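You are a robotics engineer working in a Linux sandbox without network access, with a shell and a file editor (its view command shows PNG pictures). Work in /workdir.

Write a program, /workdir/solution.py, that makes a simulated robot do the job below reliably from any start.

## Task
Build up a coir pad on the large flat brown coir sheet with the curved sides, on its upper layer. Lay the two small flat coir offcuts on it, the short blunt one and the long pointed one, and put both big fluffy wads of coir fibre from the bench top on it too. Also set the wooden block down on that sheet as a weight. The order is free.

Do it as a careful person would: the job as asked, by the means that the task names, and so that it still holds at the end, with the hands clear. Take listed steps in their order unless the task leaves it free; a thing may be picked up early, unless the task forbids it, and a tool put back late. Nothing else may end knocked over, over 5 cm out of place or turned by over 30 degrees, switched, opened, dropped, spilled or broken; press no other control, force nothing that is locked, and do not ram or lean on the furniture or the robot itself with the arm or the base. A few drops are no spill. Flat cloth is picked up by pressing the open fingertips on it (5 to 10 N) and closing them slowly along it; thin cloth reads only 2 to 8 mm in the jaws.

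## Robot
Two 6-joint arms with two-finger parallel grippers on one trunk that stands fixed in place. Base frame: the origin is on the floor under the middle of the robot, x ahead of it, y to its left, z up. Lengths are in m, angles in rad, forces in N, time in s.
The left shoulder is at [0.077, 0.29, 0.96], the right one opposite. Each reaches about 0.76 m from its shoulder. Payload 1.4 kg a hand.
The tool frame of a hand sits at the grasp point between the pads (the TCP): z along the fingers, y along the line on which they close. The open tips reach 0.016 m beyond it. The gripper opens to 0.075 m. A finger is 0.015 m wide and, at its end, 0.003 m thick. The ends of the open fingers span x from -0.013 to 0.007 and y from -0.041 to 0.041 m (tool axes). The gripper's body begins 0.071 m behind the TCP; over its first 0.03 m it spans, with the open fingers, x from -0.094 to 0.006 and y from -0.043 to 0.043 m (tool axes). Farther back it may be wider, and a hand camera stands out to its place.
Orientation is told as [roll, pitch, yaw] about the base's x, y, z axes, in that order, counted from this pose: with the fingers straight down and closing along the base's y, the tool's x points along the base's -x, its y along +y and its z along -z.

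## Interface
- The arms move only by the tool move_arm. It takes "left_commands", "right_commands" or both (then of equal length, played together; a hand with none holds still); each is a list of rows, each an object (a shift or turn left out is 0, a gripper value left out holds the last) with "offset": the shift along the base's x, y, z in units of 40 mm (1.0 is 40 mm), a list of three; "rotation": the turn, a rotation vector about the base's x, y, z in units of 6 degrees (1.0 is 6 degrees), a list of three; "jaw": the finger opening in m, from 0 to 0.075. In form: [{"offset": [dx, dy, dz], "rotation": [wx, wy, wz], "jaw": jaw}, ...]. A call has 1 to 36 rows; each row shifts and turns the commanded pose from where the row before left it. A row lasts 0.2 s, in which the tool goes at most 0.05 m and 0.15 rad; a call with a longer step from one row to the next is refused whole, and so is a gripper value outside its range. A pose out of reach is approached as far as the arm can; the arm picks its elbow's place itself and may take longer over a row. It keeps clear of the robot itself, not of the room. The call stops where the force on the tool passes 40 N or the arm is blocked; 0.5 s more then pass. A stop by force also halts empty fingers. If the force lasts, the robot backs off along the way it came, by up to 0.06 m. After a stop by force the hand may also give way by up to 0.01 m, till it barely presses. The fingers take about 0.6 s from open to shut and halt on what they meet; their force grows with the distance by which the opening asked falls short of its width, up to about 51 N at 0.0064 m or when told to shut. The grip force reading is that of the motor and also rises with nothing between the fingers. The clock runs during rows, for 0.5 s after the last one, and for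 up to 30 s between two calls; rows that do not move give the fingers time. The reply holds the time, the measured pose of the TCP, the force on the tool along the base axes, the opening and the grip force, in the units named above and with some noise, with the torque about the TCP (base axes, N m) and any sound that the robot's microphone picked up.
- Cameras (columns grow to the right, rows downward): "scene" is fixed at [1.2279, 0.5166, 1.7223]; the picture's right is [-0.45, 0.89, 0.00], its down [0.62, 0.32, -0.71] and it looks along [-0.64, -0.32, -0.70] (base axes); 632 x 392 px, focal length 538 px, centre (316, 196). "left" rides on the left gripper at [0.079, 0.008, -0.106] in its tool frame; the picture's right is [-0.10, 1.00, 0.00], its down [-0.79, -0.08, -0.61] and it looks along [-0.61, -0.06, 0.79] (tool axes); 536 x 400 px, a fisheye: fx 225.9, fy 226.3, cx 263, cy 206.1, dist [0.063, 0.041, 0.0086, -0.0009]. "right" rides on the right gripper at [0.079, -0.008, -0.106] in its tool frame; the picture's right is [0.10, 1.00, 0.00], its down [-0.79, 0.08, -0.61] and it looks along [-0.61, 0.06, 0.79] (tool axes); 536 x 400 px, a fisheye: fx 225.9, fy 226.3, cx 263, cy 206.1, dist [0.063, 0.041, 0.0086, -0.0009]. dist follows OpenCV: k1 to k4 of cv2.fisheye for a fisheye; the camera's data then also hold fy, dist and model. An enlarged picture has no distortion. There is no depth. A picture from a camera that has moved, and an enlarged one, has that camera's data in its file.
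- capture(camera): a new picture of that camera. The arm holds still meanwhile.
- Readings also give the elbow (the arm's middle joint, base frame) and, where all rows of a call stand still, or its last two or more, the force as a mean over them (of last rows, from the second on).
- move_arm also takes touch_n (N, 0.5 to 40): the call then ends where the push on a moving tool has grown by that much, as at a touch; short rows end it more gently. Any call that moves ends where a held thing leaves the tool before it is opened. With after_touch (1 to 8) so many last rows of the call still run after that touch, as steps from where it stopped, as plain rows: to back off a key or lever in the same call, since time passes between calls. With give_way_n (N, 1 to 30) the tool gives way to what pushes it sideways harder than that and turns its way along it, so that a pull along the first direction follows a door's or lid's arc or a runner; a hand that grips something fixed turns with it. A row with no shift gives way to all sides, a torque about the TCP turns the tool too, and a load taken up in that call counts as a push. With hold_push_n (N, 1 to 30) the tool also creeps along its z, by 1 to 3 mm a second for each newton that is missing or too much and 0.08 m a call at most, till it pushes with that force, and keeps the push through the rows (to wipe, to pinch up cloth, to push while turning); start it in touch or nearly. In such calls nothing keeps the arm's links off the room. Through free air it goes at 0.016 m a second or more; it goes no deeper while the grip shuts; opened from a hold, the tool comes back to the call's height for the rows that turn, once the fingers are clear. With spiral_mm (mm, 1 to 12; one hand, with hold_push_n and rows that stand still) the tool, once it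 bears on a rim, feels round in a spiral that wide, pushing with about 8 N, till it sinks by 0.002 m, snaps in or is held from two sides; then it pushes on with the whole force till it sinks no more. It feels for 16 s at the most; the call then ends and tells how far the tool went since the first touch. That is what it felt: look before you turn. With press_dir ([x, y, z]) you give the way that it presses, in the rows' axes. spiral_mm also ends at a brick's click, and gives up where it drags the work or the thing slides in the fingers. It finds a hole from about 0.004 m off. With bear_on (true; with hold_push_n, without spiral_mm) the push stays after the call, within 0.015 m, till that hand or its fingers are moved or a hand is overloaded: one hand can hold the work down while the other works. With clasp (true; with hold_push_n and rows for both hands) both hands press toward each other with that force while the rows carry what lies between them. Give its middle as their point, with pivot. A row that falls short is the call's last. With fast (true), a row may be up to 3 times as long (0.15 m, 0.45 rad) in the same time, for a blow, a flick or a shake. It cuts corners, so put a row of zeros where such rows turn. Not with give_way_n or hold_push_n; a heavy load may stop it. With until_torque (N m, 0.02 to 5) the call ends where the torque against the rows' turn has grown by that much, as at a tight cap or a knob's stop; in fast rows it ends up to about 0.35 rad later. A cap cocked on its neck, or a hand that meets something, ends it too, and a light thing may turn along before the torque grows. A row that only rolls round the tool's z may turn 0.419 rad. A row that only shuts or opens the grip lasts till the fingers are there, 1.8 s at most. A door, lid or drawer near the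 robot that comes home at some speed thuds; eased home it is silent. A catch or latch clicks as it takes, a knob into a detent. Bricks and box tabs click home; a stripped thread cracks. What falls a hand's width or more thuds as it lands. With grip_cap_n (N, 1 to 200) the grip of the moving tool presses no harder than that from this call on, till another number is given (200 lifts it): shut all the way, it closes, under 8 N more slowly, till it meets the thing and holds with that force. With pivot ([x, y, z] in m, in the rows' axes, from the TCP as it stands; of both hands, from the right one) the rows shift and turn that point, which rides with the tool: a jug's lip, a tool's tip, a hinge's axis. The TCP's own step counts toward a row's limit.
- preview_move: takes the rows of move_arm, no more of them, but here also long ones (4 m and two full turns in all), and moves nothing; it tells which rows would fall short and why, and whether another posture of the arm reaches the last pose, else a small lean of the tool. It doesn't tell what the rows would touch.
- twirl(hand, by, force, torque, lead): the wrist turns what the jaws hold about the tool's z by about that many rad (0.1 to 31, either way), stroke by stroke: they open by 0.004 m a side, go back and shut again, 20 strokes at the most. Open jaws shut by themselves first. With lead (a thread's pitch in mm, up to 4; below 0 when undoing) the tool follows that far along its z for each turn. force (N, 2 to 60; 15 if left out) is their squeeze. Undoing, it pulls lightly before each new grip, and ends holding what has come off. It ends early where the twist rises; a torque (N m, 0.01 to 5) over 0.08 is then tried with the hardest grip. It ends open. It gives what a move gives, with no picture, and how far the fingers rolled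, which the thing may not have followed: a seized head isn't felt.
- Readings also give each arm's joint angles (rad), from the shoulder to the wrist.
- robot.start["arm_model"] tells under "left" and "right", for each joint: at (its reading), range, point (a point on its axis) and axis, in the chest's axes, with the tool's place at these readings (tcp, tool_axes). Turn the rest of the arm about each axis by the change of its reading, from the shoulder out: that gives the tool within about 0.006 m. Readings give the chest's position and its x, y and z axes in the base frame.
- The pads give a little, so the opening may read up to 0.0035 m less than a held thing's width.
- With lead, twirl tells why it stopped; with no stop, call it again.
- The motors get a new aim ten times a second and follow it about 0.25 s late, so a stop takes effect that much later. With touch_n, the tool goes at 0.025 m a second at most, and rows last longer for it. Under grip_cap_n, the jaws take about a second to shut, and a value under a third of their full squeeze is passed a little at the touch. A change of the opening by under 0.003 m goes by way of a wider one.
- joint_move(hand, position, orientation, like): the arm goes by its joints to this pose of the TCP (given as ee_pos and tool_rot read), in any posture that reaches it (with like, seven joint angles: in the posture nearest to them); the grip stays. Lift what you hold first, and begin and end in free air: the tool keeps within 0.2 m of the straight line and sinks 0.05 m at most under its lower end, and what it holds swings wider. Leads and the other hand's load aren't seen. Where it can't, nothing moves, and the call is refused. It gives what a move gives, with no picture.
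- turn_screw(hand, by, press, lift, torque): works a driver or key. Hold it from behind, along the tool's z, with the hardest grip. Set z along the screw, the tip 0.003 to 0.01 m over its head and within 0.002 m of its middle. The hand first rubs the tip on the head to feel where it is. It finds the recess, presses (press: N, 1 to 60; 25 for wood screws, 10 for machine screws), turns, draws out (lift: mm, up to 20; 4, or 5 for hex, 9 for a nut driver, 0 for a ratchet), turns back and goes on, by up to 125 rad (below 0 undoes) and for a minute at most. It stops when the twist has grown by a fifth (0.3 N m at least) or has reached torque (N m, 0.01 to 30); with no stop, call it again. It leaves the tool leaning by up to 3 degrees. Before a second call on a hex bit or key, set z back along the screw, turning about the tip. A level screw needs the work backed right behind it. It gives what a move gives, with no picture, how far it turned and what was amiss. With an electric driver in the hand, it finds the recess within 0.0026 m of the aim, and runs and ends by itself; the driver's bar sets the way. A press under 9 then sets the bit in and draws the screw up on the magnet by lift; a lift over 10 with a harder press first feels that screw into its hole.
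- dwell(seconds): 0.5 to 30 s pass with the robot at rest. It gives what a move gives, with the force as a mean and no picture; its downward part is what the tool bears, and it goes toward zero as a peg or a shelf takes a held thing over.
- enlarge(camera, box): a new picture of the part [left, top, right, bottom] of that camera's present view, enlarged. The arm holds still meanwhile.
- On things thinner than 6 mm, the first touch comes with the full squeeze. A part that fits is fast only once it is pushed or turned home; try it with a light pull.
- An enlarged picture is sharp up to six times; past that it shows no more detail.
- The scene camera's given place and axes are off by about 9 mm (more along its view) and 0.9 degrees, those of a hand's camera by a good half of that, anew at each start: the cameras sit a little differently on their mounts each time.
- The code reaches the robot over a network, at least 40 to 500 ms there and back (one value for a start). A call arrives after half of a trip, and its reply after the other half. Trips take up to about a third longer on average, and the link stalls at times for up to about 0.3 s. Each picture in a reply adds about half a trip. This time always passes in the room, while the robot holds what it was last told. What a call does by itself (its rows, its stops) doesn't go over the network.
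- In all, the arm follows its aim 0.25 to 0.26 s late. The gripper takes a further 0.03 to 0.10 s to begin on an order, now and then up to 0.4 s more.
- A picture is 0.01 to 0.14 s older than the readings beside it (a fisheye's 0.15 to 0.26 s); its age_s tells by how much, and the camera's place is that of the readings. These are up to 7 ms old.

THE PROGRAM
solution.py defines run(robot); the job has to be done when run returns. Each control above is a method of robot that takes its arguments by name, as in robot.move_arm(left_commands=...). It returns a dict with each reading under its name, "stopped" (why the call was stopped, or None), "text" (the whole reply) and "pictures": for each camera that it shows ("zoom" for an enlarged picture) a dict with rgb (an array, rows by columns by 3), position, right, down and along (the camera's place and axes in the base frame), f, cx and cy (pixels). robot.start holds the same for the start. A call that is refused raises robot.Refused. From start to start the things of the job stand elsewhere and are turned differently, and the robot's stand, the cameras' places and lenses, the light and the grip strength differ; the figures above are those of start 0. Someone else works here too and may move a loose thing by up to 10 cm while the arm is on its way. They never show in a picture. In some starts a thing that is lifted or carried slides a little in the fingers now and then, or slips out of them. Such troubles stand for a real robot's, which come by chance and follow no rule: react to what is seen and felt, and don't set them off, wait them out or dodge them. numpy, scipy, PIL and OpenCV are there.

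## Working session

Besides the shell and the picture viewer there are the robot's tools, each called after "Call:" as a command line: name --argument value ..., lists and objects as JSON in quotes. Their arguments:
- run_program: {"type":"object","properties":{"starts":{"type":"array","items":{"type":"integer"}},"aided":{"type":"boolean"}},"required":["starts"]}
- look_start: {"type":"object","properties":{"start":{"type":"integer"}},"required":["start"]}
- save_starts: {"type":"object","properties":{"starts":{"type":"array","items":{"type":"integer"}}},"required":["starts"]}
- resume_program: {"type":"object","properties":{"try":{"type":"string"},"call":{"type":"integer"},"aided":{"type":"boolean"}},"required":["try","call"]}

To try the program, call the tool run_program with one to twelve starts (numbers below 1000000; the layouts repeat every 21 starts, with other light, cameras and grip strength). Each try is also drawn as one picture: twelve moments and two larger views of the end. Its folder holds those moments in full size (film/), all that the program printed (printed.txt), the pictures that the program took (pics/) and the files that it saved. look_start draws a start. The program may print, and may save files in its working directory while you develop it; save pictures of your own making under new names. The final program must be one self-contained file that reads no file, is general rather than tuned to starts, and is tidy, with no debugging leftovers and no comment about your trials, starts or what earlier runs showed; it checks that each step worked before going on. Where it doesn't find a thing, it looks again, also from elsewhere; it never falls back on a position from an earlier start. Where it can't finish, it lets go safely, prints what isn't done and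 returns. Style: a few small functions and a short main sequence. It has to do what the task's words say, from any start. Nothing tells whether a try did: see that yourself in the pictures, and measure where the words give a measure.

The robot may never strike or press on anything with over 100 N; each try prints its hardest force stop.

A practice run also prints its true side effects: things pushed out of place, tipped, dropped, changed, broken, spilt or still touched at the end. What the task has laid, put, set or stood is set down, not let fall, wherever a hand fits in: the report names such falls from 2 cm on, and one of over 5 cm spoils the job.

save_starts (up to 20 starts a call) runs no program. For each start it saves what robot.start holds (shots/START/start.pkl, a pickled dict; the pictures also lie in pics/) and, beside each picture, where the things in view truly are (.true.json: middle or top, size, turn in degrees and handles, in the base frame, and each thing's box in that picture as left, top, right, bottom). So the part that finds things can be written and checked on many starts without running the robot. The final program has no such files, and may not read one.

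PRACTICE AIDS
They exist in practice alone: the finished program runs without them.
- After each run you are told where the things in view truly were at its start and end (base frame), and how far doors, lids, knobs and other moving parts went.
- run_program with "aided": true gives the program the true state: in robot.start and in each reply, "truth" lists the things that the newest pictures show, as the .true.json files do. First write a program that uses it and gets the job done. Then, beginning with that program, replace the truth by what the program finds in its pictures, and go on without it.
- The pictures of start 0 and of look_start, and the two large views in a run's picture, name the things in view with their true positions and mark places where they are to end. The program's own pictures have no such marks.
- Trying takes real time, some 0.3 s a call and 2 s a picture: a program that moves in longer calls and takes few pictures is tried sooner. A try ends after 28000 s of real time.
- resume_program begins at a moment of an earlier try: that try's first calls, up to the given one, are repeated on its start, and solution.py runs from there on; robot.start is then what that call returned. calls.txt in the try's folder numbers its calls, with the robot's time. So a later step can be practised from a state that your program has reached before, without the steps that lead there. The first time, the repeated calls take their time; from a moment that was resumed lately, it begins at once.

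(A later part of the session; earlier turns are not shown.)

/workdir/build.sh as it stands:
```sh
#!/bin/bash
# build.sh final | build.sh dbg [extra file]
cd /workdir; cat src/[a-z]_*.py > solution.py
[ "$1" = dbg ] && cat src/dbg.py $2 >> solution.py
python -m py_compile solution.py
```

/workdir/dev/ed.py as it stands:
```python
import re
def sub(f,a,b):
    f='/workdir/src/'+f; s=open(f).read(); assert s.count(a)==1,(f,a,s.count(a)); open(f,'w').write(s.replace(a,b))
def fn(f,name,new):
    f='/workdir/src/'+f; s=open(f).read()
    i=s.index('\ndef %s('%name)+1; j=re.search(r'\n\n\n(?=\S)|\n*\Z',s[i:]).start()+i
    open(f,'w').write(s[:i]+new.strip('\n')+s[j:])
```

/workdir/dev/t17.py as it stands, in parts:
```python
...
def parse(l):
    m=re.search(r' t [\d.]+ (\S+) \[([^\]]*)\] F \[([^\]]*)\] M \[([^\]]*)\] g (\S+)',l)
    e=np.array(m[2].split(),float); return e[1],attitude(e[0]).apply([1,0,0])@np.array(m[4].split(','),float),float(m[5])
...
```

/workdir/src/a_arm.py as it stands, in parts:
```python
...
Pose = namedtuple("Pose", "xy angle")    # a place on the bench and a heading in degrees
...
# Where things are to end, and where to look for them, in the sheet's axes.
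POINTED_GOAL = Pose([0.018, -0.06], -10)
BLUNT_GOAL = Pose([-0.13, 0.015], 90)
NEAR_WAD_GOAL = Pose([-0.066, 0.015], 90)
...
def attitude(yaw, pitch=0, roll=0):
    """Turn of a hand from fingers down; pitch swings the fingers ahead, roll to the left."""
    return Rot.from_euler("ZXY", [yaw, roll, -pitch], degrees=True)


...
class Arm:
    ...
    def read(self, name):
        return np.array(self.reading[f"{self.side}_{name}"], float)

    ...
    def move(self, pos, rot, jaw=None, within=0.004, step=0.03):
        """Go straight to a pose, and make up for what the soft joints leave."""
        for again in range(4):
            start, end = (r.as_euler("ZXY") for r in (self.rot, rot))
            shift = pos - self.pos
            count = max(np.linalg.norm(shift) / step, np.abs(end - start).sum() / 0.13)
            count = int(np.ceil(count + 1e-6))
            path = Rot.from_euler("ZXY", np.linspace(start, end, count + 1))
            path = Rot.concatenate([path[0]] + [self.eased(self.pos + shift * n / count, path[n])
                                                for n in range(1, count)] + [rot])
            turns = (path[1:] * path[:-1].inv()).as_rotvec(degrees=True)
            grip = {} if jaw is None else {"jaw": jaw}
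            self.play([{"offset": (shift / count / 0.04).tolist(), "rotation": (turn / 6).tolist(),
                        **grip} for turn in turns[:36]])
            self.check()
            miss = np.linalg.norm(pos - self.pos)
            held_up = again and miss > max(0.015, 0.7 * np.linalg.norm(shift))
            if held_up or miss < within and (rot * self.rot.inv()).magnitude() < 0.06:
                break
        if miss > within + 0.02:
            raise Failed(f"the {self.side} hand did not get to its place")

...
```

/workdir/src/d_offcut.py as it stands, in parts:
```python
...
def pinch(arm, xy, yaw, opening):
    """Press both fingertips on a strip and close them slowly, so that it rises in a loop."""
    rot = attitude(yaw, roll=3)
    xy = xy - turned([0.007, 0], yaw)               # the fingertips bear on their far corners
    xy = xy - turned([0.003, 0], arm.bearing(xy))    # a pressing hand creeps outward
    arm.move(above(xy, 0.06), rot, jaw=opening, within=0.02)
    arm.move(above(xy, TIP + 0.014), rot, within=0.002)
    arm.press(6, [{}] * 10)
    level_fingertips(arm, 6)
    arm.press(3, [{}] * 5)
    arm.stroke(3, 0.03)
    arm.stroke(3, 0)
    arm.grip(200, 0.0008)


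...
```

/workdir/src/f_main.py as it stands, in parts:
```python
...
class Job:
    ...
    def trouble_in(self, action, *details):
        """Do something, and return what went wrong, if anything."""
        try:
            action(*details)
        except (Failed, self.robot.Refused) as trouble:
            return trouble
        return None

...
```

```bash
cd /workdir/dev && python - <<'EOF'
from ed import *
sub('d_offcut.py','rot = attitude(yaw, roll=3)','rot = attitude(yaw, roll=4)')
sub('a_arm.py','''            held_up = again and miss > max(0.015, 0.7 * np.linalg.norm(shift))
''','''            held_up = again and miss > 0.015 and (pos - self.pos) @ shift > 0.7 * shift @ shift
''')
sub('a_arm.py','Pose([-0.13, 0.015], 90)','Pose([-0.122, 0.012], 90)')
sub('a_arm.py','Pose([0.018, -0.06], -10)','Pose([0.02, -0.058], -10)')
sub('f_main.py','except (Failed, self.robot.Refused) as trouble:','except (Failed, self.robot.Refused, cv2.error, ValueError, IndexError) as trouble:')
EOF
cd .. && ./build.sh final && wc -l solution.py && awk 'length>110{print FILENAME": "FNR": "length}' solution.py; grep -n -i -E "truth|open\(|pickle|dbg|print\(|start [0-9]|trial" solution.py; python - <<'EOF'
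import ast,re
s=open('/workdir/solution.py').read(); t=ast.parse(s)
names=[n.name for n in ast.walk(t) if isinstance(n,(ast.FunctionDef,ast.ClassDef))]+[x.id for n in t.body if isinstance(n,ast.Assign) for x in n.targets if isinstance(x,ast.Name)]
print('unused',[n for n in names if len(re.findall(r'\b%s\b'%n,s))<2])
print(sorted([(n.end_lineno-n.lineno+1,n.name) for n in ast.walk(t) if isinstance(n,ast.FunctionDef)])[-6:])
EOF
sed -n '/^# -* the job/,$p' solution.py
```

```text
1090 solution.py
solution.py: 609: 112
solution.py: 690: 112
solution.py: 706: 111
solution.py: 916: 111
1068:                print(f"Not done: {name} ({trouble}).")
unused ['run']
[(19, 'lay_offcut'), (19, 'level_fingertips'), (20, 'find_offcuts'), (20, 'find_wads'), (21, 'move'), (21, 'wrist_error')]
# ---------------------------------------------------------------- the job

class Job:
    """What is known of the bench, and how far the work has got."""

    def __init__(self, robot):
        self.robot = robot
        self.sheet, self.face = None, None    # the sheet's pose, and how it last looked
        self.blocks, self.grain = [], None    # where the block was last seen, and its top
        self.wads = []                        # the wads on the sheet
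        self.number, self.tries = 1, 0        # which thing of its kind is at hand, and which try

    def get_bearings(self, arm):
        self.sheet = self.sheet or first_sight(self.robot, arm)
        calibrate(arm, self.sheet)
        arm.lift += view_sheet(arm, self.sheet)[2]
        self.face = sheet_face(self.survey(arm), self.sheet)

    def survey(self, arm):
        self.sheet, pic, _ = view_sheet(arm, self.sheet)
        return pic

    def loose_offcuts(self, pic, near, half):
        return find_offcuts(pic, near, half, self.sheet)

    def loose_wads(self, pic, near, half):
        return [wad for wad in find_wads(pic, near, half, self.sheet, self.blocks)
                if not on_sheet(self.sheet, wad.xy)
                and all(np.linalg.norm(wad.xy - laid.xy) > 0.07 for laid in self.wads)]

    def laid_wads(self, pic):
        return [wad for wad in find_wads(pic, self.sheet.xy, 0.3, self.sheet, self.blocks)
                if on_sheet(self.sheet, wad.xy)]

    def loose_block(self, pic, near, half):
        found = find_block(pic, near, half, self.sheet)
        if self.grain is not None and not (found and fit_block(pic, found[0])[1] > 1.4):
            return find_grain(pic, near, half, self.grain) or found
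        return found

    def trouble_in(self, action, *details):
        """Do something, and return what went wrong, if anything."""
        try:
            action(*details)
        except (Failed, self.robot.Refused, cv2.error, ValueError, IndexError) as trouble:
            return trouble
        return None

    def attempt(self, arm, step, check):
        """Repeat a step till its check passes. Returns the last trouble if it never does."""
        for self.tries in range(TRIES):
            trouble = self.trouble_in(step, arm, self)
            if trouble:
                self.trouble_in(let_go, arm)
            doubt = self.trouble_in(check, arm, self)
            if not doubt:
                return None
        return trouble or doubt

    def work(self, arm, tasks):
        """Let one arm do its tasks and go back to its side."""
        lost = self.trouble_in(self.get_bearings, arm) and self.trouble_in(self.get_bearings, arm)
        for name, self.number, step, check in tasks:
            trouble = lost or self.attempt(arm, step, check)
            if trouble:
                print(f"Not done: {name} ({trouble}).")
        self.trouble_in(arm.park)


def let_go(arm):
    """Set down whatever the hand holds where it is, and get clear."""
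    if arm.load:
        for _ in range(2):
            arm.press(2, [{}] * 30)
    if arm.gap > 0.0008:
        arm.release()
    arm.rise(CLEAR, step=0.015)


def run(robot):
    left, right, job = Arm(robot, "left"), Arm(robot, "right"), Job(robot)
    job.trouble_in(left.park)
    job.work(right, [("the first offcut", 1, lay_offcut, check_offcut),
                     ("the second offcut", 2, lay_offcut, check_offcut)])
    job.work(left, [("the first wad", 1, put_wad, check_wad),
                    ("the second wad", 2, put_wad, check_wad),
                    ("the block", 1, set_block, check_block),
                    ("the whole pad", 1, mend_pad, check_pad)])
```

```bash
cd /workdir && cat build.sh && ./build.sh final && wc -l solution.py && awk 'length>110{print FILENAME": "FNR": "length}' src/*.py && cat solution.py | sed -n 1,420p
```

```text
#!/bin/bash
# build.sh final | build.sh dbg [extra file]
cd /workdir; cat src/[a-z]_*.py > solution.py
[ "$1" = dbg ] && cat src/dbg.py $2 >> solution.py
python -m py_compile solution.py
1090 solution.py
src/c_find.py: 198: 112
src/d_offcut.py: 72: 112
src/d_offcut.py: 88: 111
src/dbg.py: 19: 150
src/dbg.py: 21: 138
src/dbg.py: 26: 303
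src/dbg.py: 32: 131
src/dbg.py: 40: 223
src/dbg.py: 43: 154
src/dbg.py: 46: 149
src/dbg.py: 52: 138
src/dbg.py: 55: 127
src/e_wad.py: 128: 111
"""Build up a coir pad: two offcuts, two wads and a wooden block go on the large sheet."""
import contextlib
import itertools
from collections import namedtuple

import cv2
import numpy as np
from scipy import ndimage, optimize
from scipy.spatial.transform import Rotation as Rot

BENCH = 0.75    # height of the bench top
TIP = 0.016     # reach of the fingertips beyond the TCP
OPEN = 0.075    # widest opening of the fingers
CLEAR = 0.11    # height at which an empty hand passes over everything
TRIES = 10      # how often a step is tried
UP = np.array([0.0, 0.0, 1.0])
FINGERTIP = np.array([0.002, 0.0015, 0.016])    # in tool axes, from the finger's pad
FINGER = np.array([[0.005, -0.002, 0.018], [0.005, 0.005, 0.018], [-0.008, 0.048, -0.05],
                   [-0.02, 0.05, -0.07], [-0.05, -0.003, -0.06], [-0.03, -0.003, -0.05]])
HAND = np.array([[0, 0.04, 0.012, 0.004], [-0.008, 0.04, -0.01, 0.008], [-0.02, 0.04, -0.035, 0.012],
                 [0, -0.04, 0.012, 0.004], [-0.008, -0.04, -0.01, 0.008], [-0.02, -0.04, -0.035, 0.012],
                 [0.079, 0, -0.106, 0.035]])    # balls round the open fingers and the camera
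SHEET = np.array([[-189, 65], [-187, -35], [-119, -35], [-78, -70], [-40, -92], [60, -106], [140, -104],
                  [207, -97], [214, 83], [141, 92], [60, 95], [-68, 92], [-103, 73], [-152, 62]]) / 1000
UPPER_LAYER = np.clip(SHEET, -0.17, 0.17).astype(np.float32)
BLOCK = np.array([0.11, 0.058, 0.04])
CORNERS = np.array([[-0.5, 0.5], [-0.5, -0.5], [0.5, -0.5], [0.5, 0.5]])

Pose = namedtuple("Pose", "xy angle")    # a place on the bench and a heading in degrees
Patch = namedtuple("Patch", "xy angle points")    # a pose with the points of a shape in its own axes

# Where things are to end, and where to look for them, in the sheet's axes.
POINTED_GOAL = Pose([0.02, -0.058], -10)
BLUNT_GOAL = Pose([-0.122, 0.012], 90)
NEAR_WAD_GOAL = Pose([-0.066, 0.015], 90)
FAR_WAD_GOAL = Pose([0.122, 0.008], -80)
BLOCK_GOAL = Pose([0.018, 0.022], -80)
OFFCUT_SPOTS = [[-0.07, -0.19], [-0.12, -0.12], [0.05, -0.25], [-0.08, -0.3], [0.1, -0.12]]
WAD_SPOTS = [[0.05, 0.2], [0.0, 0.04], [-0.04, 0.28], [0.15, 0.1], [0.15, 0.3]]
BLOCK_SPOTS = [[0.08, 0.42], [-0.05, 0.45], [0.2, 0.3], [0.03, 0.12], [0.15, 0.52]]


class Failed(Exception):
    """A step did not work."""


class OutOfReach(Failed):
    """The arm cannot take up a pose."""


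# ---------------------------------------------------------------- geometry

def turned(xy, angle):
    c, s = np.cos(np.radians(angle)), np.sin(np.radians(angle))
    return np.asarray(xy, float) @ np.array([[c, s], [-s, c]])


def heading(xy):
    return np.degrees(np.arctan2(xy[1], xy[0]))


def wrap(angle, period=360):
    return (angle + period / 2) % period - period / 2


def world(pose, xy):
    return pose.xy + turned(xy, pose.angle)


def local(pose, xy):
    return turned(xy - pose.xy, -pose.angle)


def on(pose, inner):
    return Pose(world(pose, inner.xy), pose.angle + inner.angle)


def above(xy, height):
    return np.array([xy[0], xy[1], BENCH + height])


def attitude(yaw, pitch=0, roll=0):
    """Turn of a hand from fingers down; pitch swings the fingers ahead, roll to the left."""
    return Rot.from_euler("ZXY", [yaw, roll, -pitch], degrees=True)


def tool_axes(rot):
    return rot.as_matrix() * [-1, 1, -1]


# ---------------------------------------------------------------- arms

class Arm:
    """One arm with its camera. Poses are corrected for the tilt of the wrist."""

    def __init__(self, robot, side):
        self.robot, self.side, self.reading = robot, side, robot.start
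        self.sign = 1 if side == "left" else -1
        self.shoulder = np.array([0.06, 0.3 * self.sign, 0.96])
        self.sag = np.zeros(3)      # true tilt less read tilt, about the arm's own axes
        self.mount = np.zeros(3)    # shift of the camera on its mount, in tool axes
        self.lift = 0.0             # true height less read height
        self.load = None            # least opening of the fingers while they hold a thing

    def read(self, name):
        return np.array(self.reading[f"{self.side}_{name}"], float)

    def bearing(self, point):
        return heading(point[:2] - self.shoulder[:2])

    def tilt(self, pos):
        return Rot.from_rotvec(attitude(self.bearing(pos)).apply(self.sag))

    @property
    def pos(self):
        return self.read("ee_pos") + UP * self.lift

    @property
    def rot(self):
        return self.tilt(self.pos) * Rot.from_euler("xyz", self.read("tool_rot"))

    @property
    def gap(self):
        return float(self.read("finger_gap"))

    def reaches(self, pos, rot):
        """Whether a pose is within the arm's length and its wrist's range, and clear of the trunk."""
        x, _, z = tool_axes(self.tilt(pos).inv() * rot).T
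        camera = pos + 0.079 * x - 0.106 * z
        wrist = pos - 0.0442 * x - 0.1664 * z - self.shoulder
        out = np.append(wrist[:2] / np.linalg.norm(wrist[:2]), 0)
        lean = np.arctan2(z @ out, -z[2])
        ahead, rise = wrist @ out - 0.02 - 0.074 * np.sin(lean), wrist[2] + 0.074 * np.cos(lean)
        span = np.hypot(ahead, rise)
        if not 0.12 < span < 0.502 or camera[0] < 0.195 and camera[2] < 1.0:
            return False
        forearm = np.arctan2(rise, ahead) - np.arccos((span**2 - 0.00604) / (0.5046 * span))
        front = out * np.cos(lean) + UP * np.sin(lean)
        spin = np.arctan2(np.cross(front, x) @ z, -front @ x)
        return abs(1.33 - lean + forearm) < 1.48 and abs(spin) < 1.97

    def leans(self, point, rot, most):
        """An attitude leaning ever farther out from the shoulder."""
        axis = np.append(turned([0, -1], self.bearing(point)), 0)
        return (Rot.from_rotvec(axis * lean, degrees=True) * rot for lean in range(0, most + 1, 3))

    def eased(self, pos, rot):
        return next((lean for lean in self.leans(pos, rot, 21) if self.reaches(pos, lean)), rot)

    def play(self, rows, **options):
        self.reading = self.robot.move_arm(**{f"{self.side}_commands": rows}, **options)

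    def check(self):
        stopped = self.reading["stopped"]
        if self.load and self.gap < self.load:
            self.load = None
            raise Failed("it is not in the fingers")
        if stopped and "left the tool" not in stopped:
            raise Failed(stopped)

    def move(self, pos, rot, jaw=None, within=0.004, step=0.03):
        """Go straight to a pose, and make up for what the soft joints leave."""
        for again in range(4):
            start, end = (r.as_euler("ZXY") for r in (self.rot, rot))
            shift = pos - self.pos
            count = max(np.linalg.norm(shift) / step, np.abs(end - start).sum() / 0.13)
            count = int(np.ceil(count + 1e-6))
            path = Rot.from_euler("ZXY", np.linspace(start, end, count + 1))
            path = Rot.concatenate([path[0]] + [self.eased(self.pos + shift * n / count, path[n])
                                                for n in range(1, count)] + [rot])
            turns = (path[1:] * path[:-1].inv()).as_rotvec(degrees=True)
            grip = {} if jaw is None else {"jaw": jaw}
            self.play([{"offset": (shift / count / 0.04).tolist(), "rotation": (turn / 6).tolist(),
                        **grip} for turn in turns[:36]])
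            self.check()
            miss = np.linalg.norm(pos - self.pos)
            held_up = again and miss > 0.015 and (pos - self.pos) @ shift > 0.7 * shift @ shift
            if held_up or miss < within and (rot * self.rot.inv()).magnitude() < 0.06:
                break
        if miss > within + 0.02:
            raise Failed(f"the {self.side} hand did not get to its place")

    def via(self, pos, rot, **options):
        self.move(pos, self.eased(pos, rot), within=0.02, **options)

    def rise(self, height, **options):
        if self.pos[2] < BENCH + height - 0.01:
            self.via(above(self.pos, height), self.rot, **options)

    def travel(self, pos, rot, **options):
        """Go to a pose by a way that passes over everything on the bench."""
        self.rise(CLEAR)
        if pos[2] < BENCH + CLEAR - 0.02:
            self.via(above(pos, CLEAR), rot, jaw=options.get("jaw"))
        self.move(pos, rot, **options)

    def park(self):
        self.travel(np.array([0.28, 0.4 * self.sign, 0.97]), attitude(0), within=0.03)

    def press(self, force, rows):
        self.play(rows, hold_push_n=force, press_dir=[0, 0, -1])

    def stroke(self, force, gap):
        """Move the fingertips slowly to an opening while they press down."""
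        for _ in range(3):
            if self.gap > gap + 0.005:
                self.press(force, jaw_rows(self.gap, gap, int((self.gap - gap) / 0.0028)))

    def grip(self, force, least):
        self.play([{"jaw": 0}] * 3, grip_cap_n=force)
        self.load = max(least, self.gap - 0.015)
        self.check()

    def release(self, opening=OPEN, shift=0 * UP):
        """Open the fingers slowly, while the hand shifts."""
        self.load = None
        rows = jaw_rows(self.gap, max(opening, self.gap), 8)
        self.play([dict(row, offset=(shift / 8 / 0.04).tolist()) for row in rows], grip_cap_n=200)

    def leaning(self, point, yaw, back=0.0):
        """The most upright reachable pose that points at a place from some way back."""
        for rot in self.leans(point, attitude(yaw), 60):
            pos = point + rot.apply(UP) * back
            if self.reaches(pos, rot):
                return pos, rot
        raise OutOfReach(f"out of the {self.side} arm's reach")

    def picture(self):
        """A picture from this hand, with the camera's corrected place."""
        self.reading = self.robot.dwell(seconds=0.5)
        pic = dict(self.robot.capture(camera=self.side)["pictures"][self.side])
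        tilt, axes = self.tilt(self.pos), tool_axes(self.rot)
        pic["position"] = self.pos + tilt.apply(pic["position"] - self.read("ee_pos")) + axes @ self.mount
        for key in ("right", "down", "along"):
            pic[key] = tilt.apply(pic[key])
        pic["hand"] = self.pos, axes, self.gap
        return pic

    def look(self, xy, yaw, back):
        self.travel(*self.leaning(above(xy, 0), yaw, back), jaw=OPEN, within=0.02)
        return self.picture()


def jaw_rows(start, end, count):
    return [{"jaw": float(gap)} for gap in np.clip(np.linspace(start, end, count + 1)[1:], 0, OPEN)]


# ---------------------------------------------------------------- cameras

def camera_axes(pic):
    return np.array([pic["right"], pic["down"], pic["along"]], float)


def project(pic, points):
    """Pixels (column, row) at which a camera sees points of the base frame."""
    x, y, z = np.moveaxis((points - np.array(pic["position"])) @ camera_axes(pic).T, -1, 0)
    if pic.get("model") == "fisheye":
        radius = np.hypot(x, y) + 1e-9
        angle = np.arctan2(radius, z)
        scale = angle * np.polyval([*pic["dist"][::-1], 1], angle**2) / radius
    else:
        scale = 1 / np.maximum(z, 1e-6)
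    return np.stack([pic["cx"] + pic["f"] * scale * x,
                     pic["cy"] + pic.get("fy", pic["f"]) * scale * y], -1) - 0.5


def finger_points(pic, side, points):
    """Points of one finger, given in tool axes from its pad, in the base frame."""
    pos, axes, gap = pic["hand"]
    return pos + (np.add(points, [0, gap / 2, 0]) * [1, side, 1]) @ axes.T


def clear_pixels(pic):
    """Mask of the pixels that show the room rather than the hand or the rim of the lens."""
    clear = np.ones(pic["rgb"].shape[:2], np.uint8)
    if "hand" in pic:
        rows, cols = np.indices(clear.shape)
        clear[np.hypot(cols - pic["cx"], rows - pic["cy"]) > 1.2 * pic["f"]] = 0
        for side in (-1, 1):
            outline = project(pic, finger_points(pic, side, FINGER)).astype(np.int32)
            cv2.fillConvexPoly(clear, cv2.convexHull(outline), 0)
            clear[outline[-1, 1]:] = 0
    return clear


def balanced(rgb, clear):
    """Colours as shares of the bench's white; a burnt-out red is judged from green and blue."""
    pale = rgb[clear].min(1)
    colours = (rgb / np.median(rgb[clear][pale >= np.percentile(pale, 88)], 0)).astype(np.float32)
    red, green, blue = np.moveaxis(colours, -1, 0)
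    colours[..., 0] = np.maximum(red, (2 * green - blue) * (rgb[..., 0] > 248))
    return colours


class View:
    """A picture redrawn from straight above, for a level plane at some height over the bench."""

    def __init__(self, pic, centre, half, cell=0.002, height=0.0):
        self.pic, self.cell, self.height = pic, cell, height
        self.origin = np.asarray(centre[:2]) - half
        size = int(2 * half / cell) + 1
        self.xy = self.origin + cell * np.moveaxis(np.indices((size, size)), 0, -1)
        pixels = project(pic, np.dstack([self.xy, np.full((size, size), BENCH + height)]))
        pixels = np.clip(pixels, -9, 9999).astype(np.float32)
        clear = clear_pixels(pic)
        self.seen = cv2.remap(clear, pixels, None, cv2.INTER_NEAREST) > 0
        self.rgb = cv2.remap(balanced(pic["rgb"], clear > 0), pixels, None,
                             cv2.INTER_LINEAR, borderMode=cv2.BORDER_REPLICATE)
        self.red, self.green, self.blue = np.moveaxis(self.rgb, -1, 0)
        self.warmth = (self.red - self.blue) / (self.red + self.blue + 0.05)
        self.brown = np.clip((self.warmth - 0.17) / 0.1, -1, 1) * self.seen
        self.bare = self.seen & (self.warmth < 0.17) & (self.blue > 0.35)

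    def cells(self, xy):
        return ((xy - self.origin) / self.cell)[..., ::-1]

    def inside(self, outline):
        mask = np.zeros(self.seen.shape, np.uint8)
        return cv2.fillPoly(mask, [np.round(self.cells(outline)).astype(np.int32)], 1) > 0

    def sample(self, values, xy):
        return ndimage.map_coordinates(values, ((xy - self.origin) / self.cell).T, order=1)

    def grown(self, mask, length):
        """A mask widened by a length, or narrowed if that is negative."""
        if length < 0:
            return ~self.grown(~mask, -length)
        return cv2.distanceTransform((~mask).astype(np.uint8), cv2.DIST_L2, 5) * self.cell <= length

    def patches(self, mask, least, most):
        """The connected parts of a mask whose area lies in a range."""
        parts, _ = ndimage.label(mask)
        areas = np.bincount(parts.ravel()) * self.cell**2
        return [parts == n for n, area in enumerate(areas) if n and least < area < most]

    def smooth(self, values, length):
        """Local mean over what is in sight."""
        blur = lambda a: cv2.GaussianBlur(a.astype(np.float32), (0, 0), length / self.cell)
        return blur(values * self.seen) / (blur(self.seen) + 1e-3)


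def fingertip_pixel(pic, expected):
    """A fingertip in front of the sheet: the topmost point of the grey that reaches into the brown."""
    col, row = expected.astype(int)
    window = pic["rgb"][row - 30:row + 35, col - 35:col + 35].astype(float)
    warmth = ndimage.gaussian_filter(window[..., 0] - window[..., 2], 0.7)
    parts, _ = ndimage.label(ndimage.binary_opening(warmth < 0.55 * np.median(warmth[:30]), np.ones((3, 2))))
    rows, cols = np.nonzero(parts == np.bincount(parts[-1], minlength=2)[1:].argmax() + 1)
    if not len(rows) or rows[0] == 0 or np.ptp(cols[rows < rows[0] + 8]) > 16:
        raise Failed("the fingertips are not to be seen")
    return col - 35 + cols[rows <= rows[0] + 2].mean(), row - 30 + rows[0]


def mount_error(pic):
    """How far a hand's camera sits from its supposed place, judged by the fingertips."""
    tips = np.array([finger_points(pic, side, FINGERTIP) for side in (-1, 1)])
    seen = [fingertip_pixel(pic, expected) for expected in project(pic, tips)]

    def misfit(shift):
        return np.append(project(pic, tips - pic["hand"][1] @ shift) - seen, shift / 0.005)

    fit = optimize.least_squares(misfit, np.zeros(3), x_scale=0.005)
    if np.abs(fit.fun[:4]).max() > 3 or np.linalg.norm(fit.x) > 0.03:
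        raise Failed("the fingertips are not to be made out")
    return fit.x


def grain_matches(pics, centre):
    """Places in the sheet's grain that two pictures both show, as each of them sees them."""
    sift, places, marks = cv2.SIFT_create(contrastThreshold=0.006), [], []
    for pic in pics:
        view = View(pic, centre, 0.22, 0.001)
        grey = np.clip(128 * view.green / (view.smooth(view.green, 0.01) + 0.01), 0, 255)
        coir = ndimage.binary_erosion(view.seen & (view.warmth > 0.2) & (view.red > 0.5), iterations=3)
        points, found = sift.detectAndCompute(grey.astype(np.uint8), coir.astype(np.uint8))
        if len(points) < 30:
            raise Failed("the sheet's grain is not to be seen")
        places.append(view.origin + view.cell * np.array([p.pt[::-1] for p in points]))
        marks.append(found)
    pairs = np.array([(places[0][a.queryIdx], places[1][a.trainIdx])
                      for a, b in cv2.BFMatcher().knnMatch(*marks, 2) if a.distance < 0.8 * b.distance])
    if len(pairs) >= 25:
        pairs = pairs[cv2.findHomography(pairs[:, 0], pairs[:, 1], cv2.RANSAC, 0.0012)[1].ravel() > 0]
    if len(pairs) < 25:
        raise Failed("the pictures of the sheet do not match")
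    return pairs[:, 0], pairs[:, 1]


def wrist_error(pics, centre):
    """The turn of the hand about its TCP that makes two pictures of the sheet agree."""
    places = grain_matches(pics, centre)

    def landing(pic, seen, turn, shift):
        pos, turn = pic["hand"][0], Rot.from_rotvec(turn)
        eye = pos + shift + turn.apply(pic["position"] - pos)
        rays = turn.apply(np.insert(seen, 2, BENCH, 1) - pic["position"])
        return eye[:2] + rays[:, :2] * (BENCH - eye[2]) / rays[:, 2:]

    def misfit(x):
        turn, play, shift, lift = x[:3] * 0.1, x[3:6] * 0.01, x[6:9] * 0.002, UP * x[9] * 0.005
        first = landing(pics[0], places[0], turn - play, lift - shift)
        second = landing(pics[1], places[1], turn + play, lift + shift)
        size = np.linalg.det(np.cov(first.T) @ np.linalg.inv(np.cov(places[0].T))) ** 0.25
        return np.append((first - second) / (0.0005 * size), x)

    turn = optimize.least_squares(misfit, np.zeros(10)).x[:3] * 0.1
    if np.linalg.norm(turn) > 0.25:
        raise Failed("the pictures of the sheet do not agree")
    return turn


# ---------------------------------------------------------------- finding things

def best_match(view, score, outline, band, angles):
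    """The pose at which an outline has most score inside and least around it, and by how much."""
    half = int((np.linalg.norm(outline, axis=1).max() + band) / view.cell) + 1
    best = -np.inf, None
    for angle in angles:
        shape = np.zeros((2 * half + 1, 2 * half + 1), np.uint8)
        corners = np.round(turned(outline, angle)[:, ::-1] / view.cell + half).astype(np.int32)
```

```bash
cd /workdir && sed -n 420,800p solution.py
```

```text
        corners = np.round(turned(outline, angle)[:, ::-1] / view.cell + half).astype(np.int32)
        shape = cv2.fillPoly(shape, [corners], 1) > 0
        ring = view.grown(shape, band) & ~shape
        fit = cv2.filter2D(score.astype(np.float32), -1, shape / shape.sum() - ring / ring.sum(),
                           borderType=cv2.BORDER_CONSTANT)
        if fit.max() > best[0]:
            best = fit.max(), Pose(view.xy.reshape(-1, 2)[fit.argmax()], angle)
    return best


def fit_edges(view, outline_of, start, steps):
    """The parameters that lay an anticlockwise outline on the edges of something brown."""
    def misfit(x, brown, width):
        corners = outline_of(start + x * steps)
        sides = np.roll(corners, -1, 0) - corners
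        lengths = np.linalg.norm(sides, axis=1) + 1e-9
        points = corners + np.linspace(0.05, 0.95, 10)[:, None, None] * sides
        inward = turned(sides, 90) / lengths[:, None] * width
        inner, outer = (view.sample(brown, (points + way).reshape(-1, 2)) for way in (inward, -inward))
        return np.average((outer - inner).reshape(10, -1).mean(0), weights=lengths)

    x = np.zeros(len(start))
    for width in (0.006, 0.002):
        brown = cv2.GaussianBlur(view.brown, (0, 0), width / view.cell)
        simplex = x + np.vstack([0 * x, np.eye(len(x))]) * width / 0.006
        x = optimize.minimize(misfit, x, (brown, width), "Nelder-Mead",
                              options={"initial_simplex": simplex, "xatol": 0.02}).x
    return start + x * steps


def find_sheet(pic, near, half, angles=range(-180, 180, 6)):
    """The sheet's pose (headed to its broad end) and the scale at which it appears, or None."""
    view = View(pic, near, half, 0.005)
    quality, pose = best_match(view, view.brown, SHEET, 0.015, angles)
    if quality < 1.0:
        return None
    x = fit_edges(View(pic, pose.xy, 0.28), lambda x: world(Pose(x[:2], x[2]), SHEET * x[3]),
                  np.array([*pose.xy, pose.angle, 1]), [0.006, 0.006, 3, 0.03])
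    return Pose(x[:2], x[2]), x[3]


def patch_of(points):
    centre = points.mean(0)
    pose = Pose(centre, wrap(heading(np.linalg.eigh(np.cov(points.T))[1][:, 1]), 180))
    return Patch(*pose, local(pose, points))


def reversed_patch(patch):
    return Patch(patch.xy, wrap(patch.angle + 180), -patch.points)


def bare_bench(view):
    """Mask of the large pale areas."""
    bench = np.zeros_like(view.seen)
    for mask in view.patches(view.grown(view.grown(view.bare, -0.002), 0.002), 0.001, np.inf):
        bench |= mask & (np.percentile(view.blue[mask], 75) > 0.7)
    return bench


def on_sheet(sheet, xy, margin=0.025):
    """Whether a place lies within the sheet's upper layer, by a margin."""
    return cv2.pointPolygonTest(UPPER_LAYER, local(sheet, xy).tolist(), True) > margin


def find_offcuts(pic, near, half, sheet):
    """Narrow coir-coloured strips on the bare bench, each headed to its broader end."""
    view = View(pic, near, half, 0.001 if half < 0.2 else 0.002)
    covered = view.grown(view.inside(world(sheet, SHEET)), 0.006)
    bench = bare_bench(view) | covered
    enclosed = view.grown(view.grown(bench, 0.03), -0.029) & ~covered
    coir = view.seen & enclosed & (view.smooth(view.warmth, 0.001) > 0.21) & (view.red > 0.3)
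    strips = []
    for mask in view.patches(view.grown(view.grown(coir, -0.003), 0.003), 0.0008, 0.005):
        strip = patch_of(view.xy[mask])
        length, width = np.ptp(strip.points, axis=0)
        hue = np.median((view.red - view.green)[mask] / ((view.red - view.blue)[mask] + 1e-6))
        ring = view.grown(mask, 0.012) & ~view.grown(mask, 0.005) & ~covered
        coir_like = 0.3 < hue < 0.62 and np.median(view.warmth[mask]) > 0.26
        strip_like = 0.018 < width < 0.05 and 0.04 < length < 0.19 and view.grown(mask, -0.008).any()
        contrast = view.blue[ring] / (np.median(view.blue[mask]) + 1e-6)
        on_bench = np.mean(bench[ring] & (contrast > 1.45) & (contrast < 3.5)) > 0.5
        if coir_like and strip_like and on_bench and view.seen[ring].mean() > 0.93:
            strips.append(strip if np.mean(strip.points[:, 0]**3) < 0 else reversed_patch(strip))
    return [strip for strip in strips if np.linalg.norm(strip.xy - near) < 0.75 * half]


def fluffy(view):
    """Mask of loose fibre: dark brown, and grainy in every direction."""
    down, across = np.gradient(cv2.GaussianBlur(np.log(view.red + 0.08), (0, 0), 0.7))
    a, b, c = (view.smooth(v, 0.006) for v in (down * down, across * across, down * across))
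    grain = np.sqrt(np.maximum((a + b) / 2 - np.hypot((a - b) / 2, c), 0))
    light = view.smooth(view.red, 0.006)
    grain /= light + 0.2
    warm = view.seen & (view.smooth(view.warmth, 0.003) > 0.25) & (light > 0.27)
    strongest = view.smooth(grain * warm, 0.025)[view.grown(view.seen, -0.02)].max(initial=0)
    fibre = ndimage.binary_fill_holes(warm & (grain > np.clip(0.33 * strongest, 0.016, 0.028)))
    return view.grown(view.grown(fibre, -0.02), 0.02)


def silhouette(view, block):
    """The outline that the block casts on the plane of a view."""
    eye = np.array(view.pic["position"])
    foot, drop = world(block, CORNERS * BLOCK[:2]) - eye[:2], eye[2] - BENCH
    corners = np.vstack([eye[:2] + foot * (drop - view.height) / (drop - z) for z in (0, BLOCK[2])])
    return corners[cv2.convexHull(corners.astype(np.float32), returnPoints=False).ravel()]


def find_wads(pic, near, half, sheet, blocks):
    """The big wads in a picture; two that touch are told apart."""
    view = View(pic, near, half, 0.002, 0.02)
    fibre, bench, wads = fluffy(view), bare_bench(view) | view.inside(world(sheet, SHEET)), []
    for block in blocks:
        fibre = view.grown(view.grown(fibre & ~view.inside(silhouette(view, block)), -0.02), 0.02)
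    for mask in view.patches(fibre, 0.006, 0.065):
        points, ring = view.xy[mask], view.grown(mask, 0.035) & ~view.grown(mask, 0.01) & view.seen
        around = view.xy[ring & bench].astype(np.float32)
        if (len(around) <= 0.3 * ring.sum()
                or cv2.pointPolygonTest(cv2.convexHull(around), points.mean(0).tolist(), True) < 0.01):
            continue
        along = patch_of(points).points[:, 0]
        if len(points) * view.cell**2 < 0.024 or np.ptp(along) < 0.25:
            wads.append(patch_of(points))
            continue
        counts, cuts = np.histogram(along, 12, tuple(np.percentile(along, [30, 70])))
        beyond = along > cuts[counts.argmin()]
        wads += [patch_of(points[beyond]), patch_of(points[~beyond])]
    return [wad for wad in wads if np.abs(wad.xy - near).max() < half - 0.07]


def fit_block(pic, block):
    """The pose of the block on the bare bench, from a close guess, and how well it fits."""
    view = View(pic, block.xy, 0.14, 0.002, BLOCK[2])
    x = fit_edges(view, lambda x: silhouette(view, Pose(x[:2], x[2])),
                  np.array([*block.xy, block.angle]), [0.005, 0.005, 5])
    block = Pose(x[:2], x[2])
    inside = view.inside(silhouette(view, block))
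    return block, view.brown[inside].mean() - view.brown[view.grown(inside, 0.01) & ~inside].mean()


def find_block(pic, near, half, sheet):
    """The pose of the wooden block beside the sheet, in a list that is empty if it isn't there."""
    view = View(pic, near, half, 0.002, BLOCK[2] / 2)
    other = fluffy(view) | view.inside(world(sheet, SHEET)) | (view.warmth > 0.6)
    score = np.where(view.bare, view.brown, np.maximum(view.brown, 0) * ~other)
    quality, pose = best_match(view, score, CORNERS * (BLOCK[:2] + 0.006), 0.02, range(-90, 90, 6))
    return [fit_block(pic, pose)[0]] if quality > 1.25 else []


def relief(view):
    """The light and dark of a view at the scale of wood grain, from -1 to 1."""
    light = np.log(view.green + 0.03)
    return np.tanh((view.smooth(light, 0.0012) - view.smooth(light, 0.005)) / 0.15) * view.seen


def cut_out(view, values, pose, size):
    """The values within a rectangle, millimetre by millimetre in its own axes."""
    grid = np.stack(np.meshgrid(*[np.arange(-s / 2, s / 2, 0.001) for s in size], indexing="ij"), -1)
    return view.sample(values, world(pose, grid.reshape(-1, 2))).reshape(grid.shape[:2])


def block_grain(pic, block):
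    view = View(pic, block.xy, 0.1, 0.001, BLOCK[2])
    return cut_out(view, relief(view), block, BLOCK[:2] - 0.016)


def find_grain(pic, near, half, grain):
    """The pose of the block, known by the grain of its top, in a list that may be empty."""
    shades = relief(View(pic, near, half, 0.001, BLOCK[2]))
    middle, least, found = (len(shades) - 1) / 2, 0.5 * np.sum(grain**2), []
    for angle in range(-180, 180, 3):
        turn = cv2.getRotationMatrix2D((middle, middle), -angle, 1)
        misfit = cv2.matchTemplate(cv2.warpAffine(shades, turn, shades.shape), grain, cv2.TM_SQDIFF)
        if misfit.min() < least:
            cell = np.unravel_index(misfit.argmin(), misfit.shape) - (np.array(misfit.shape) - 1) / 2
            least, found = misfit.min(), [Pose(near + turned(cell * 0.001, angle), angle)]
    return found


def sheet_face(pic, sheet):
    """The brightness of the sheet in its own axes, and a mask of its upper layer."""
    view = View(pic, sheet.xy, 0.26, 0.001)
    inner = view.grown(view.inside(world(sheet, UPPER_LAYER)) & view.seen, -0.008)
    return [cut_out(view, values.astype(np.float32), sheet, (0.4, 0.24))
            for values in (np.log(view.green + 0.03), inner)]


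def something_new(before, after):
    """Whether a later face of the sheet shows a thing on its upper layer that an earlier one doesn't."""
    def blur(values, width):
        return cv2.GaussianBlur(values * inner, (0, 0), width) / (cv2.GaussianBlur(inner, (0, 0), width) + 1e-3)

    (old, _), (new, inner) = before, after
    grey = [np.clip(128 + 400 * (face - blur(face, 12)), 0, 255).astype(np.uint8) for face in (new, old)]
    flow = cv2.calcOpticalFlowFarneback(*grey, None, 0.5, 3, 61, 3, 5, 1.1, 0)
    old = ndimage.map_coordinates(old, np.indices(old.shape) + np.moveaxis(flow, -1, 0)[::-1], order=1)
    change = blur(abs(blur(new - old, 1.5) - blur(new - old, 12)), 5)
    return np.sum((change > 0.075) * inner) > 300


# ---------------------------------------------------------------- getting one's bearings

def first_sight(robot, arm):
    """The rough pose of the sheet, from the fixed camera or else from a hand's."""
    middle = np.array([0.45, 0.0])
    found = find_sheet(robot.capture(camera="scene")["pictures"]["scene"], middle, 0.5)
    for y in (0.0, -0.15, 0.1, -0.3):
        found = found or find_sheet(arm.look(middle + [0, y], -90 * arm.sign, 0.26), middle, 0.5)
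    if found is None:
        raise Failed("the large sheet is not to be seen")
    return found[0]


def first_good(action, choices):
    """What an action gives with the first of some choices that lets it work."""
    for choice in choices[:-1]:
        with contextlib.suppress(Failed):
            return action(*choice)
    return action(*choices[-1])


def calibrate(arm, sheet):
    """Measure the errors of a hand's camera and wrist, from pictures of the sheet."""
    def look(x, aside, back):
        return arm.look(world(sheet, [x, 0]) + [0, aside * arm.sign], -90 * arm.sign, back)

    def mount(x, aside):
        return mount_error(look(x, aside, 0.095))

    def wrist(aside, back):
        return wrist_error([look(x, aside, back) for x in (-0.07, 0.08)], sheet.xy)

    arm.mount += first_good(mount, [(0.03, 0.06), (0.01, 0.035), (0.05, 0.085), (0.06, 0.035), (0.0, 0.085)])
    turn = first_good(wrist, [(0.04, 0.16), (0.06, 0.14), (0.02, 0.19)])
    arm.sag += attitude(-arm.bearing(sheet.xy)).apply(turn)


def view_sheet(arm, sheet):
    """Look at the whole sheet. Gives its pose, the picture, and the error of the hand's height."""
    for aside, back in ((0.0, 0.22), (0.04, 0.26), (-0.04, 0.26)):
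        pic = arm.look(sheet.xy + [0, aside], -90 * arm.sign, back)
        found = find_sheet(pic, sheet.xy, 0.4, sheet.angle + np.arange(-48, 49, 6))
        if found and abs(found[1] - 1) < 0.07:
            return found[0], pic, (pic["position"][2] - BENCH) * (1 / found[1] - 1)
    raise Failed("the large sheet is not to be seen")


def search(arm, sheet, spots, find):
    """Look at one spot after another, in the sheet's axes, and list what the first good look shows."""
    for spot in world(sheet, spots):
        with contextlib.suppress(OutOfReach):
            found = find(arm.look(spot, -90 * arm.sign, 0.24), spot, 0.3)
            if found:
                return found
    return []


def choose(things, key):
    if not things:
        raise Failed("it is not to be seen")
    return min(things, key=key)


def home_in(arm, thing, find, yaw_of, back):
    """Look at a thing from straight over it, and follow it if it has moved. Gives it and the picture."""
    for extra in (0, 0, 0.08, 0, 0, 0.12, 0, 0):
        yaw = yaw_of(thing)
        pic = arm.look(thing.xy, yaw, back + extra)
        found = find(pic, thing.xy, 0.18 + extra)
        if found:
            last, thing = thing, choose(found, lambda t: np.linalg.norm(t.xy - thing.xy))
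            if not extra and np.linalg.norm(thing.xy - last.xy) < 0.025 and abs(wrap(yaw_of(thing) - yaw)) < 30:
                return thing, pic
    raise Failed("it was lost from sight")


# ---------------------------------------------------------------- offcuts

def is_pointed(strip):
    return np.ptp(strip.points[:, 0]) > 0.092


def pinch_line(strip):
    """The stretch of a strip's midline on which the fingertips go."""
    along, across = strip.points.T
    middle = max(along.max() - 0.047, (along.max() + along.min()) / 2)
    reach = min(0.03, 0.35 * np.ptp(along))
    ends = world(strip, [[x, across[abs(along - x) < 0.006].mean()] for x in (middle - reach, middle + reach)])
    return Pose(ends.mean(0), heading(ends[1] - ends[0]))


def easiest_turn(arm, poses, turns):
    """Of some turns of the hand against a thing, the one that twists the wrist least."""
    return min(turns, key=lambda turn: max(abs(wrap(p.angle + turn - arm.bearing(p.xy))) for p in poses))


def level_fingertips(arm, force):
    """Roll the pressing hand till the load passes from one fingertip to the other; settle between."""
    yaw = arm.rot.as_euler("ZXY", degrees=True)[0]
    axis = attitude(yaw).apply([1, 0, 0])
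    roll = lambda: arm.rot.as_euler("ZXY", degrees=True)[1]
    rolls, moments = [], []
    for _ in range(12):
        arm.press(force, [{"rotation": (-axis * 0.1).tolist()}] * 2)
        rolls.append(roll())
        moments.append(axis @ arm.read("moment"))
        if len(rolls) > 2 and min(moments[-2:]) > min(moments) + 0.8 * force * arm.gap:
            break
    else:
        raise Failed("the fingertips did not both come to bear")
    middle = (min(moments) + max(moments)) / 2
    n = np.flatnonzero(np.array(moments[:-1]) < middle)[-1]
    level = np.interp(middle, moments[n:n + 2], rolls[n:n + 2])
    for _ in range(3):
        arm.press(force, [{"rotation": (axis * (level - roll()) / 6).tolist()}, {}])


def pinch(arm, xy, yaw, opening):
    """Press both fingertips on a strip and close them slowly, so that it rises in a loop."""
    rot = attitude(yaw, roll=4)
    xy = xy - turned([0.007, 0], yaw)               # the fingertips bear on their far corners
    xy = xy - turned([0.003, 0], arm.bearing(xy))    # a pressing hand creeps outward
    arm.move(above(xy, 0.06), rot, jaw=opening, within=0.02)
    arm.move(above(xy, TIP + 0.014), rot, within=0.002)
    arm.press(6, [{}] * 10)
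    level_fingertips(arm, 6)
    arm.press(3, [{}] * 5)
    arm.stroke(3, 0.03)
    arm.stroke(3, 0)
    arm.grip(200, 0.0008)


def pat(arm, xy, rot):
    """Press out the crease that a pinch leaves."""
    arm.move(above(xy, 0.06), rot, jaw=0.008, within=0.008)
    arm.move(above(xy, 0.03), rot, step=0.01)
    arm.press(4, [{}] * 16)
    arm.rise(0.07, step=0.01)


def lay_offcut(arm, job):
    """Take the longest offcut that is on the bench to the sheet."""
    def turn(pose):
        return easiest_turn(arm, [pose, goal] if pointed else [pose], (90, -90))

    strip = choose(search(arm, job.sheet, OFFCUT_SPOTS, job.loose_offcuts), lambda s: -np.ptp(s.points[:, 0]))
    pointed = is_pointed(strip)
    goal = on(job.sheet, POINTED_GOAL if pointed else BLUNT_GOAL)
    strip, _ = home_in(arm, strip, job.loose_offcuts, lambda s: wrap(s.angle + turn(s)), 0.085)
    line, yaw = pinch_line(strip), wrap(goal.angle + turn(strip if pointed else goal))
    pos, rot = first_good(arm.leaning, [(above(xy, 0.03), yaw) for xy in np.linspace(goal.xy, job.sheet.xy)])
    pinch(arm, line.xy, wrap(line.angle + turn(strip)), min(OPEN, np.ptp(strip.points[:, 0]) - 0.008))
    height, lead = (0.08, 0.02) if pointed else (0.055, 0.0)
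    arm.rise(height, step=0.015)
    arm.via(above(pos[:2] - turned([lead, 0], goal.angle), height), rot, step=0.02)
    arm.move(pos, rot, step=0.012)
    arm.release(0.04)
    arm.rise(0.07, step=0.015)
    pat(arm, pos, rot)


def check_offcut(arm, job):
    face = sheet_face(job.survey(arm), job.sheet)
    if not something_new(job.face, face):
        raise Failed("it is not to be seen on the sheet")
    if job.number == 2 and search(arm, job.sheet, OFFCUT_SPOTS[:2], job.loose_offcuts):
        raise Failed("it is still on the bench")
    job.face = face


# ---------------------------------------------------------------- wads

def clear_of(blocks, pos, rot):
    """Whether the open fingers and the camera of a hand keep off the block."""
    points = pos + HAND[:, :3] @ tool_axes(rot).T
    for block in blocks:
        inside = np.column_stack([local(block, points[:, :2]), points[:, 2] - BENCH - BLOCK[2] / 2])
        if (np.linalg.norm(np.maximum(abs(inside) - BLOCK / 2, 0), axis=1) < HAND[:, 3]).any():
            return False
    return True
```

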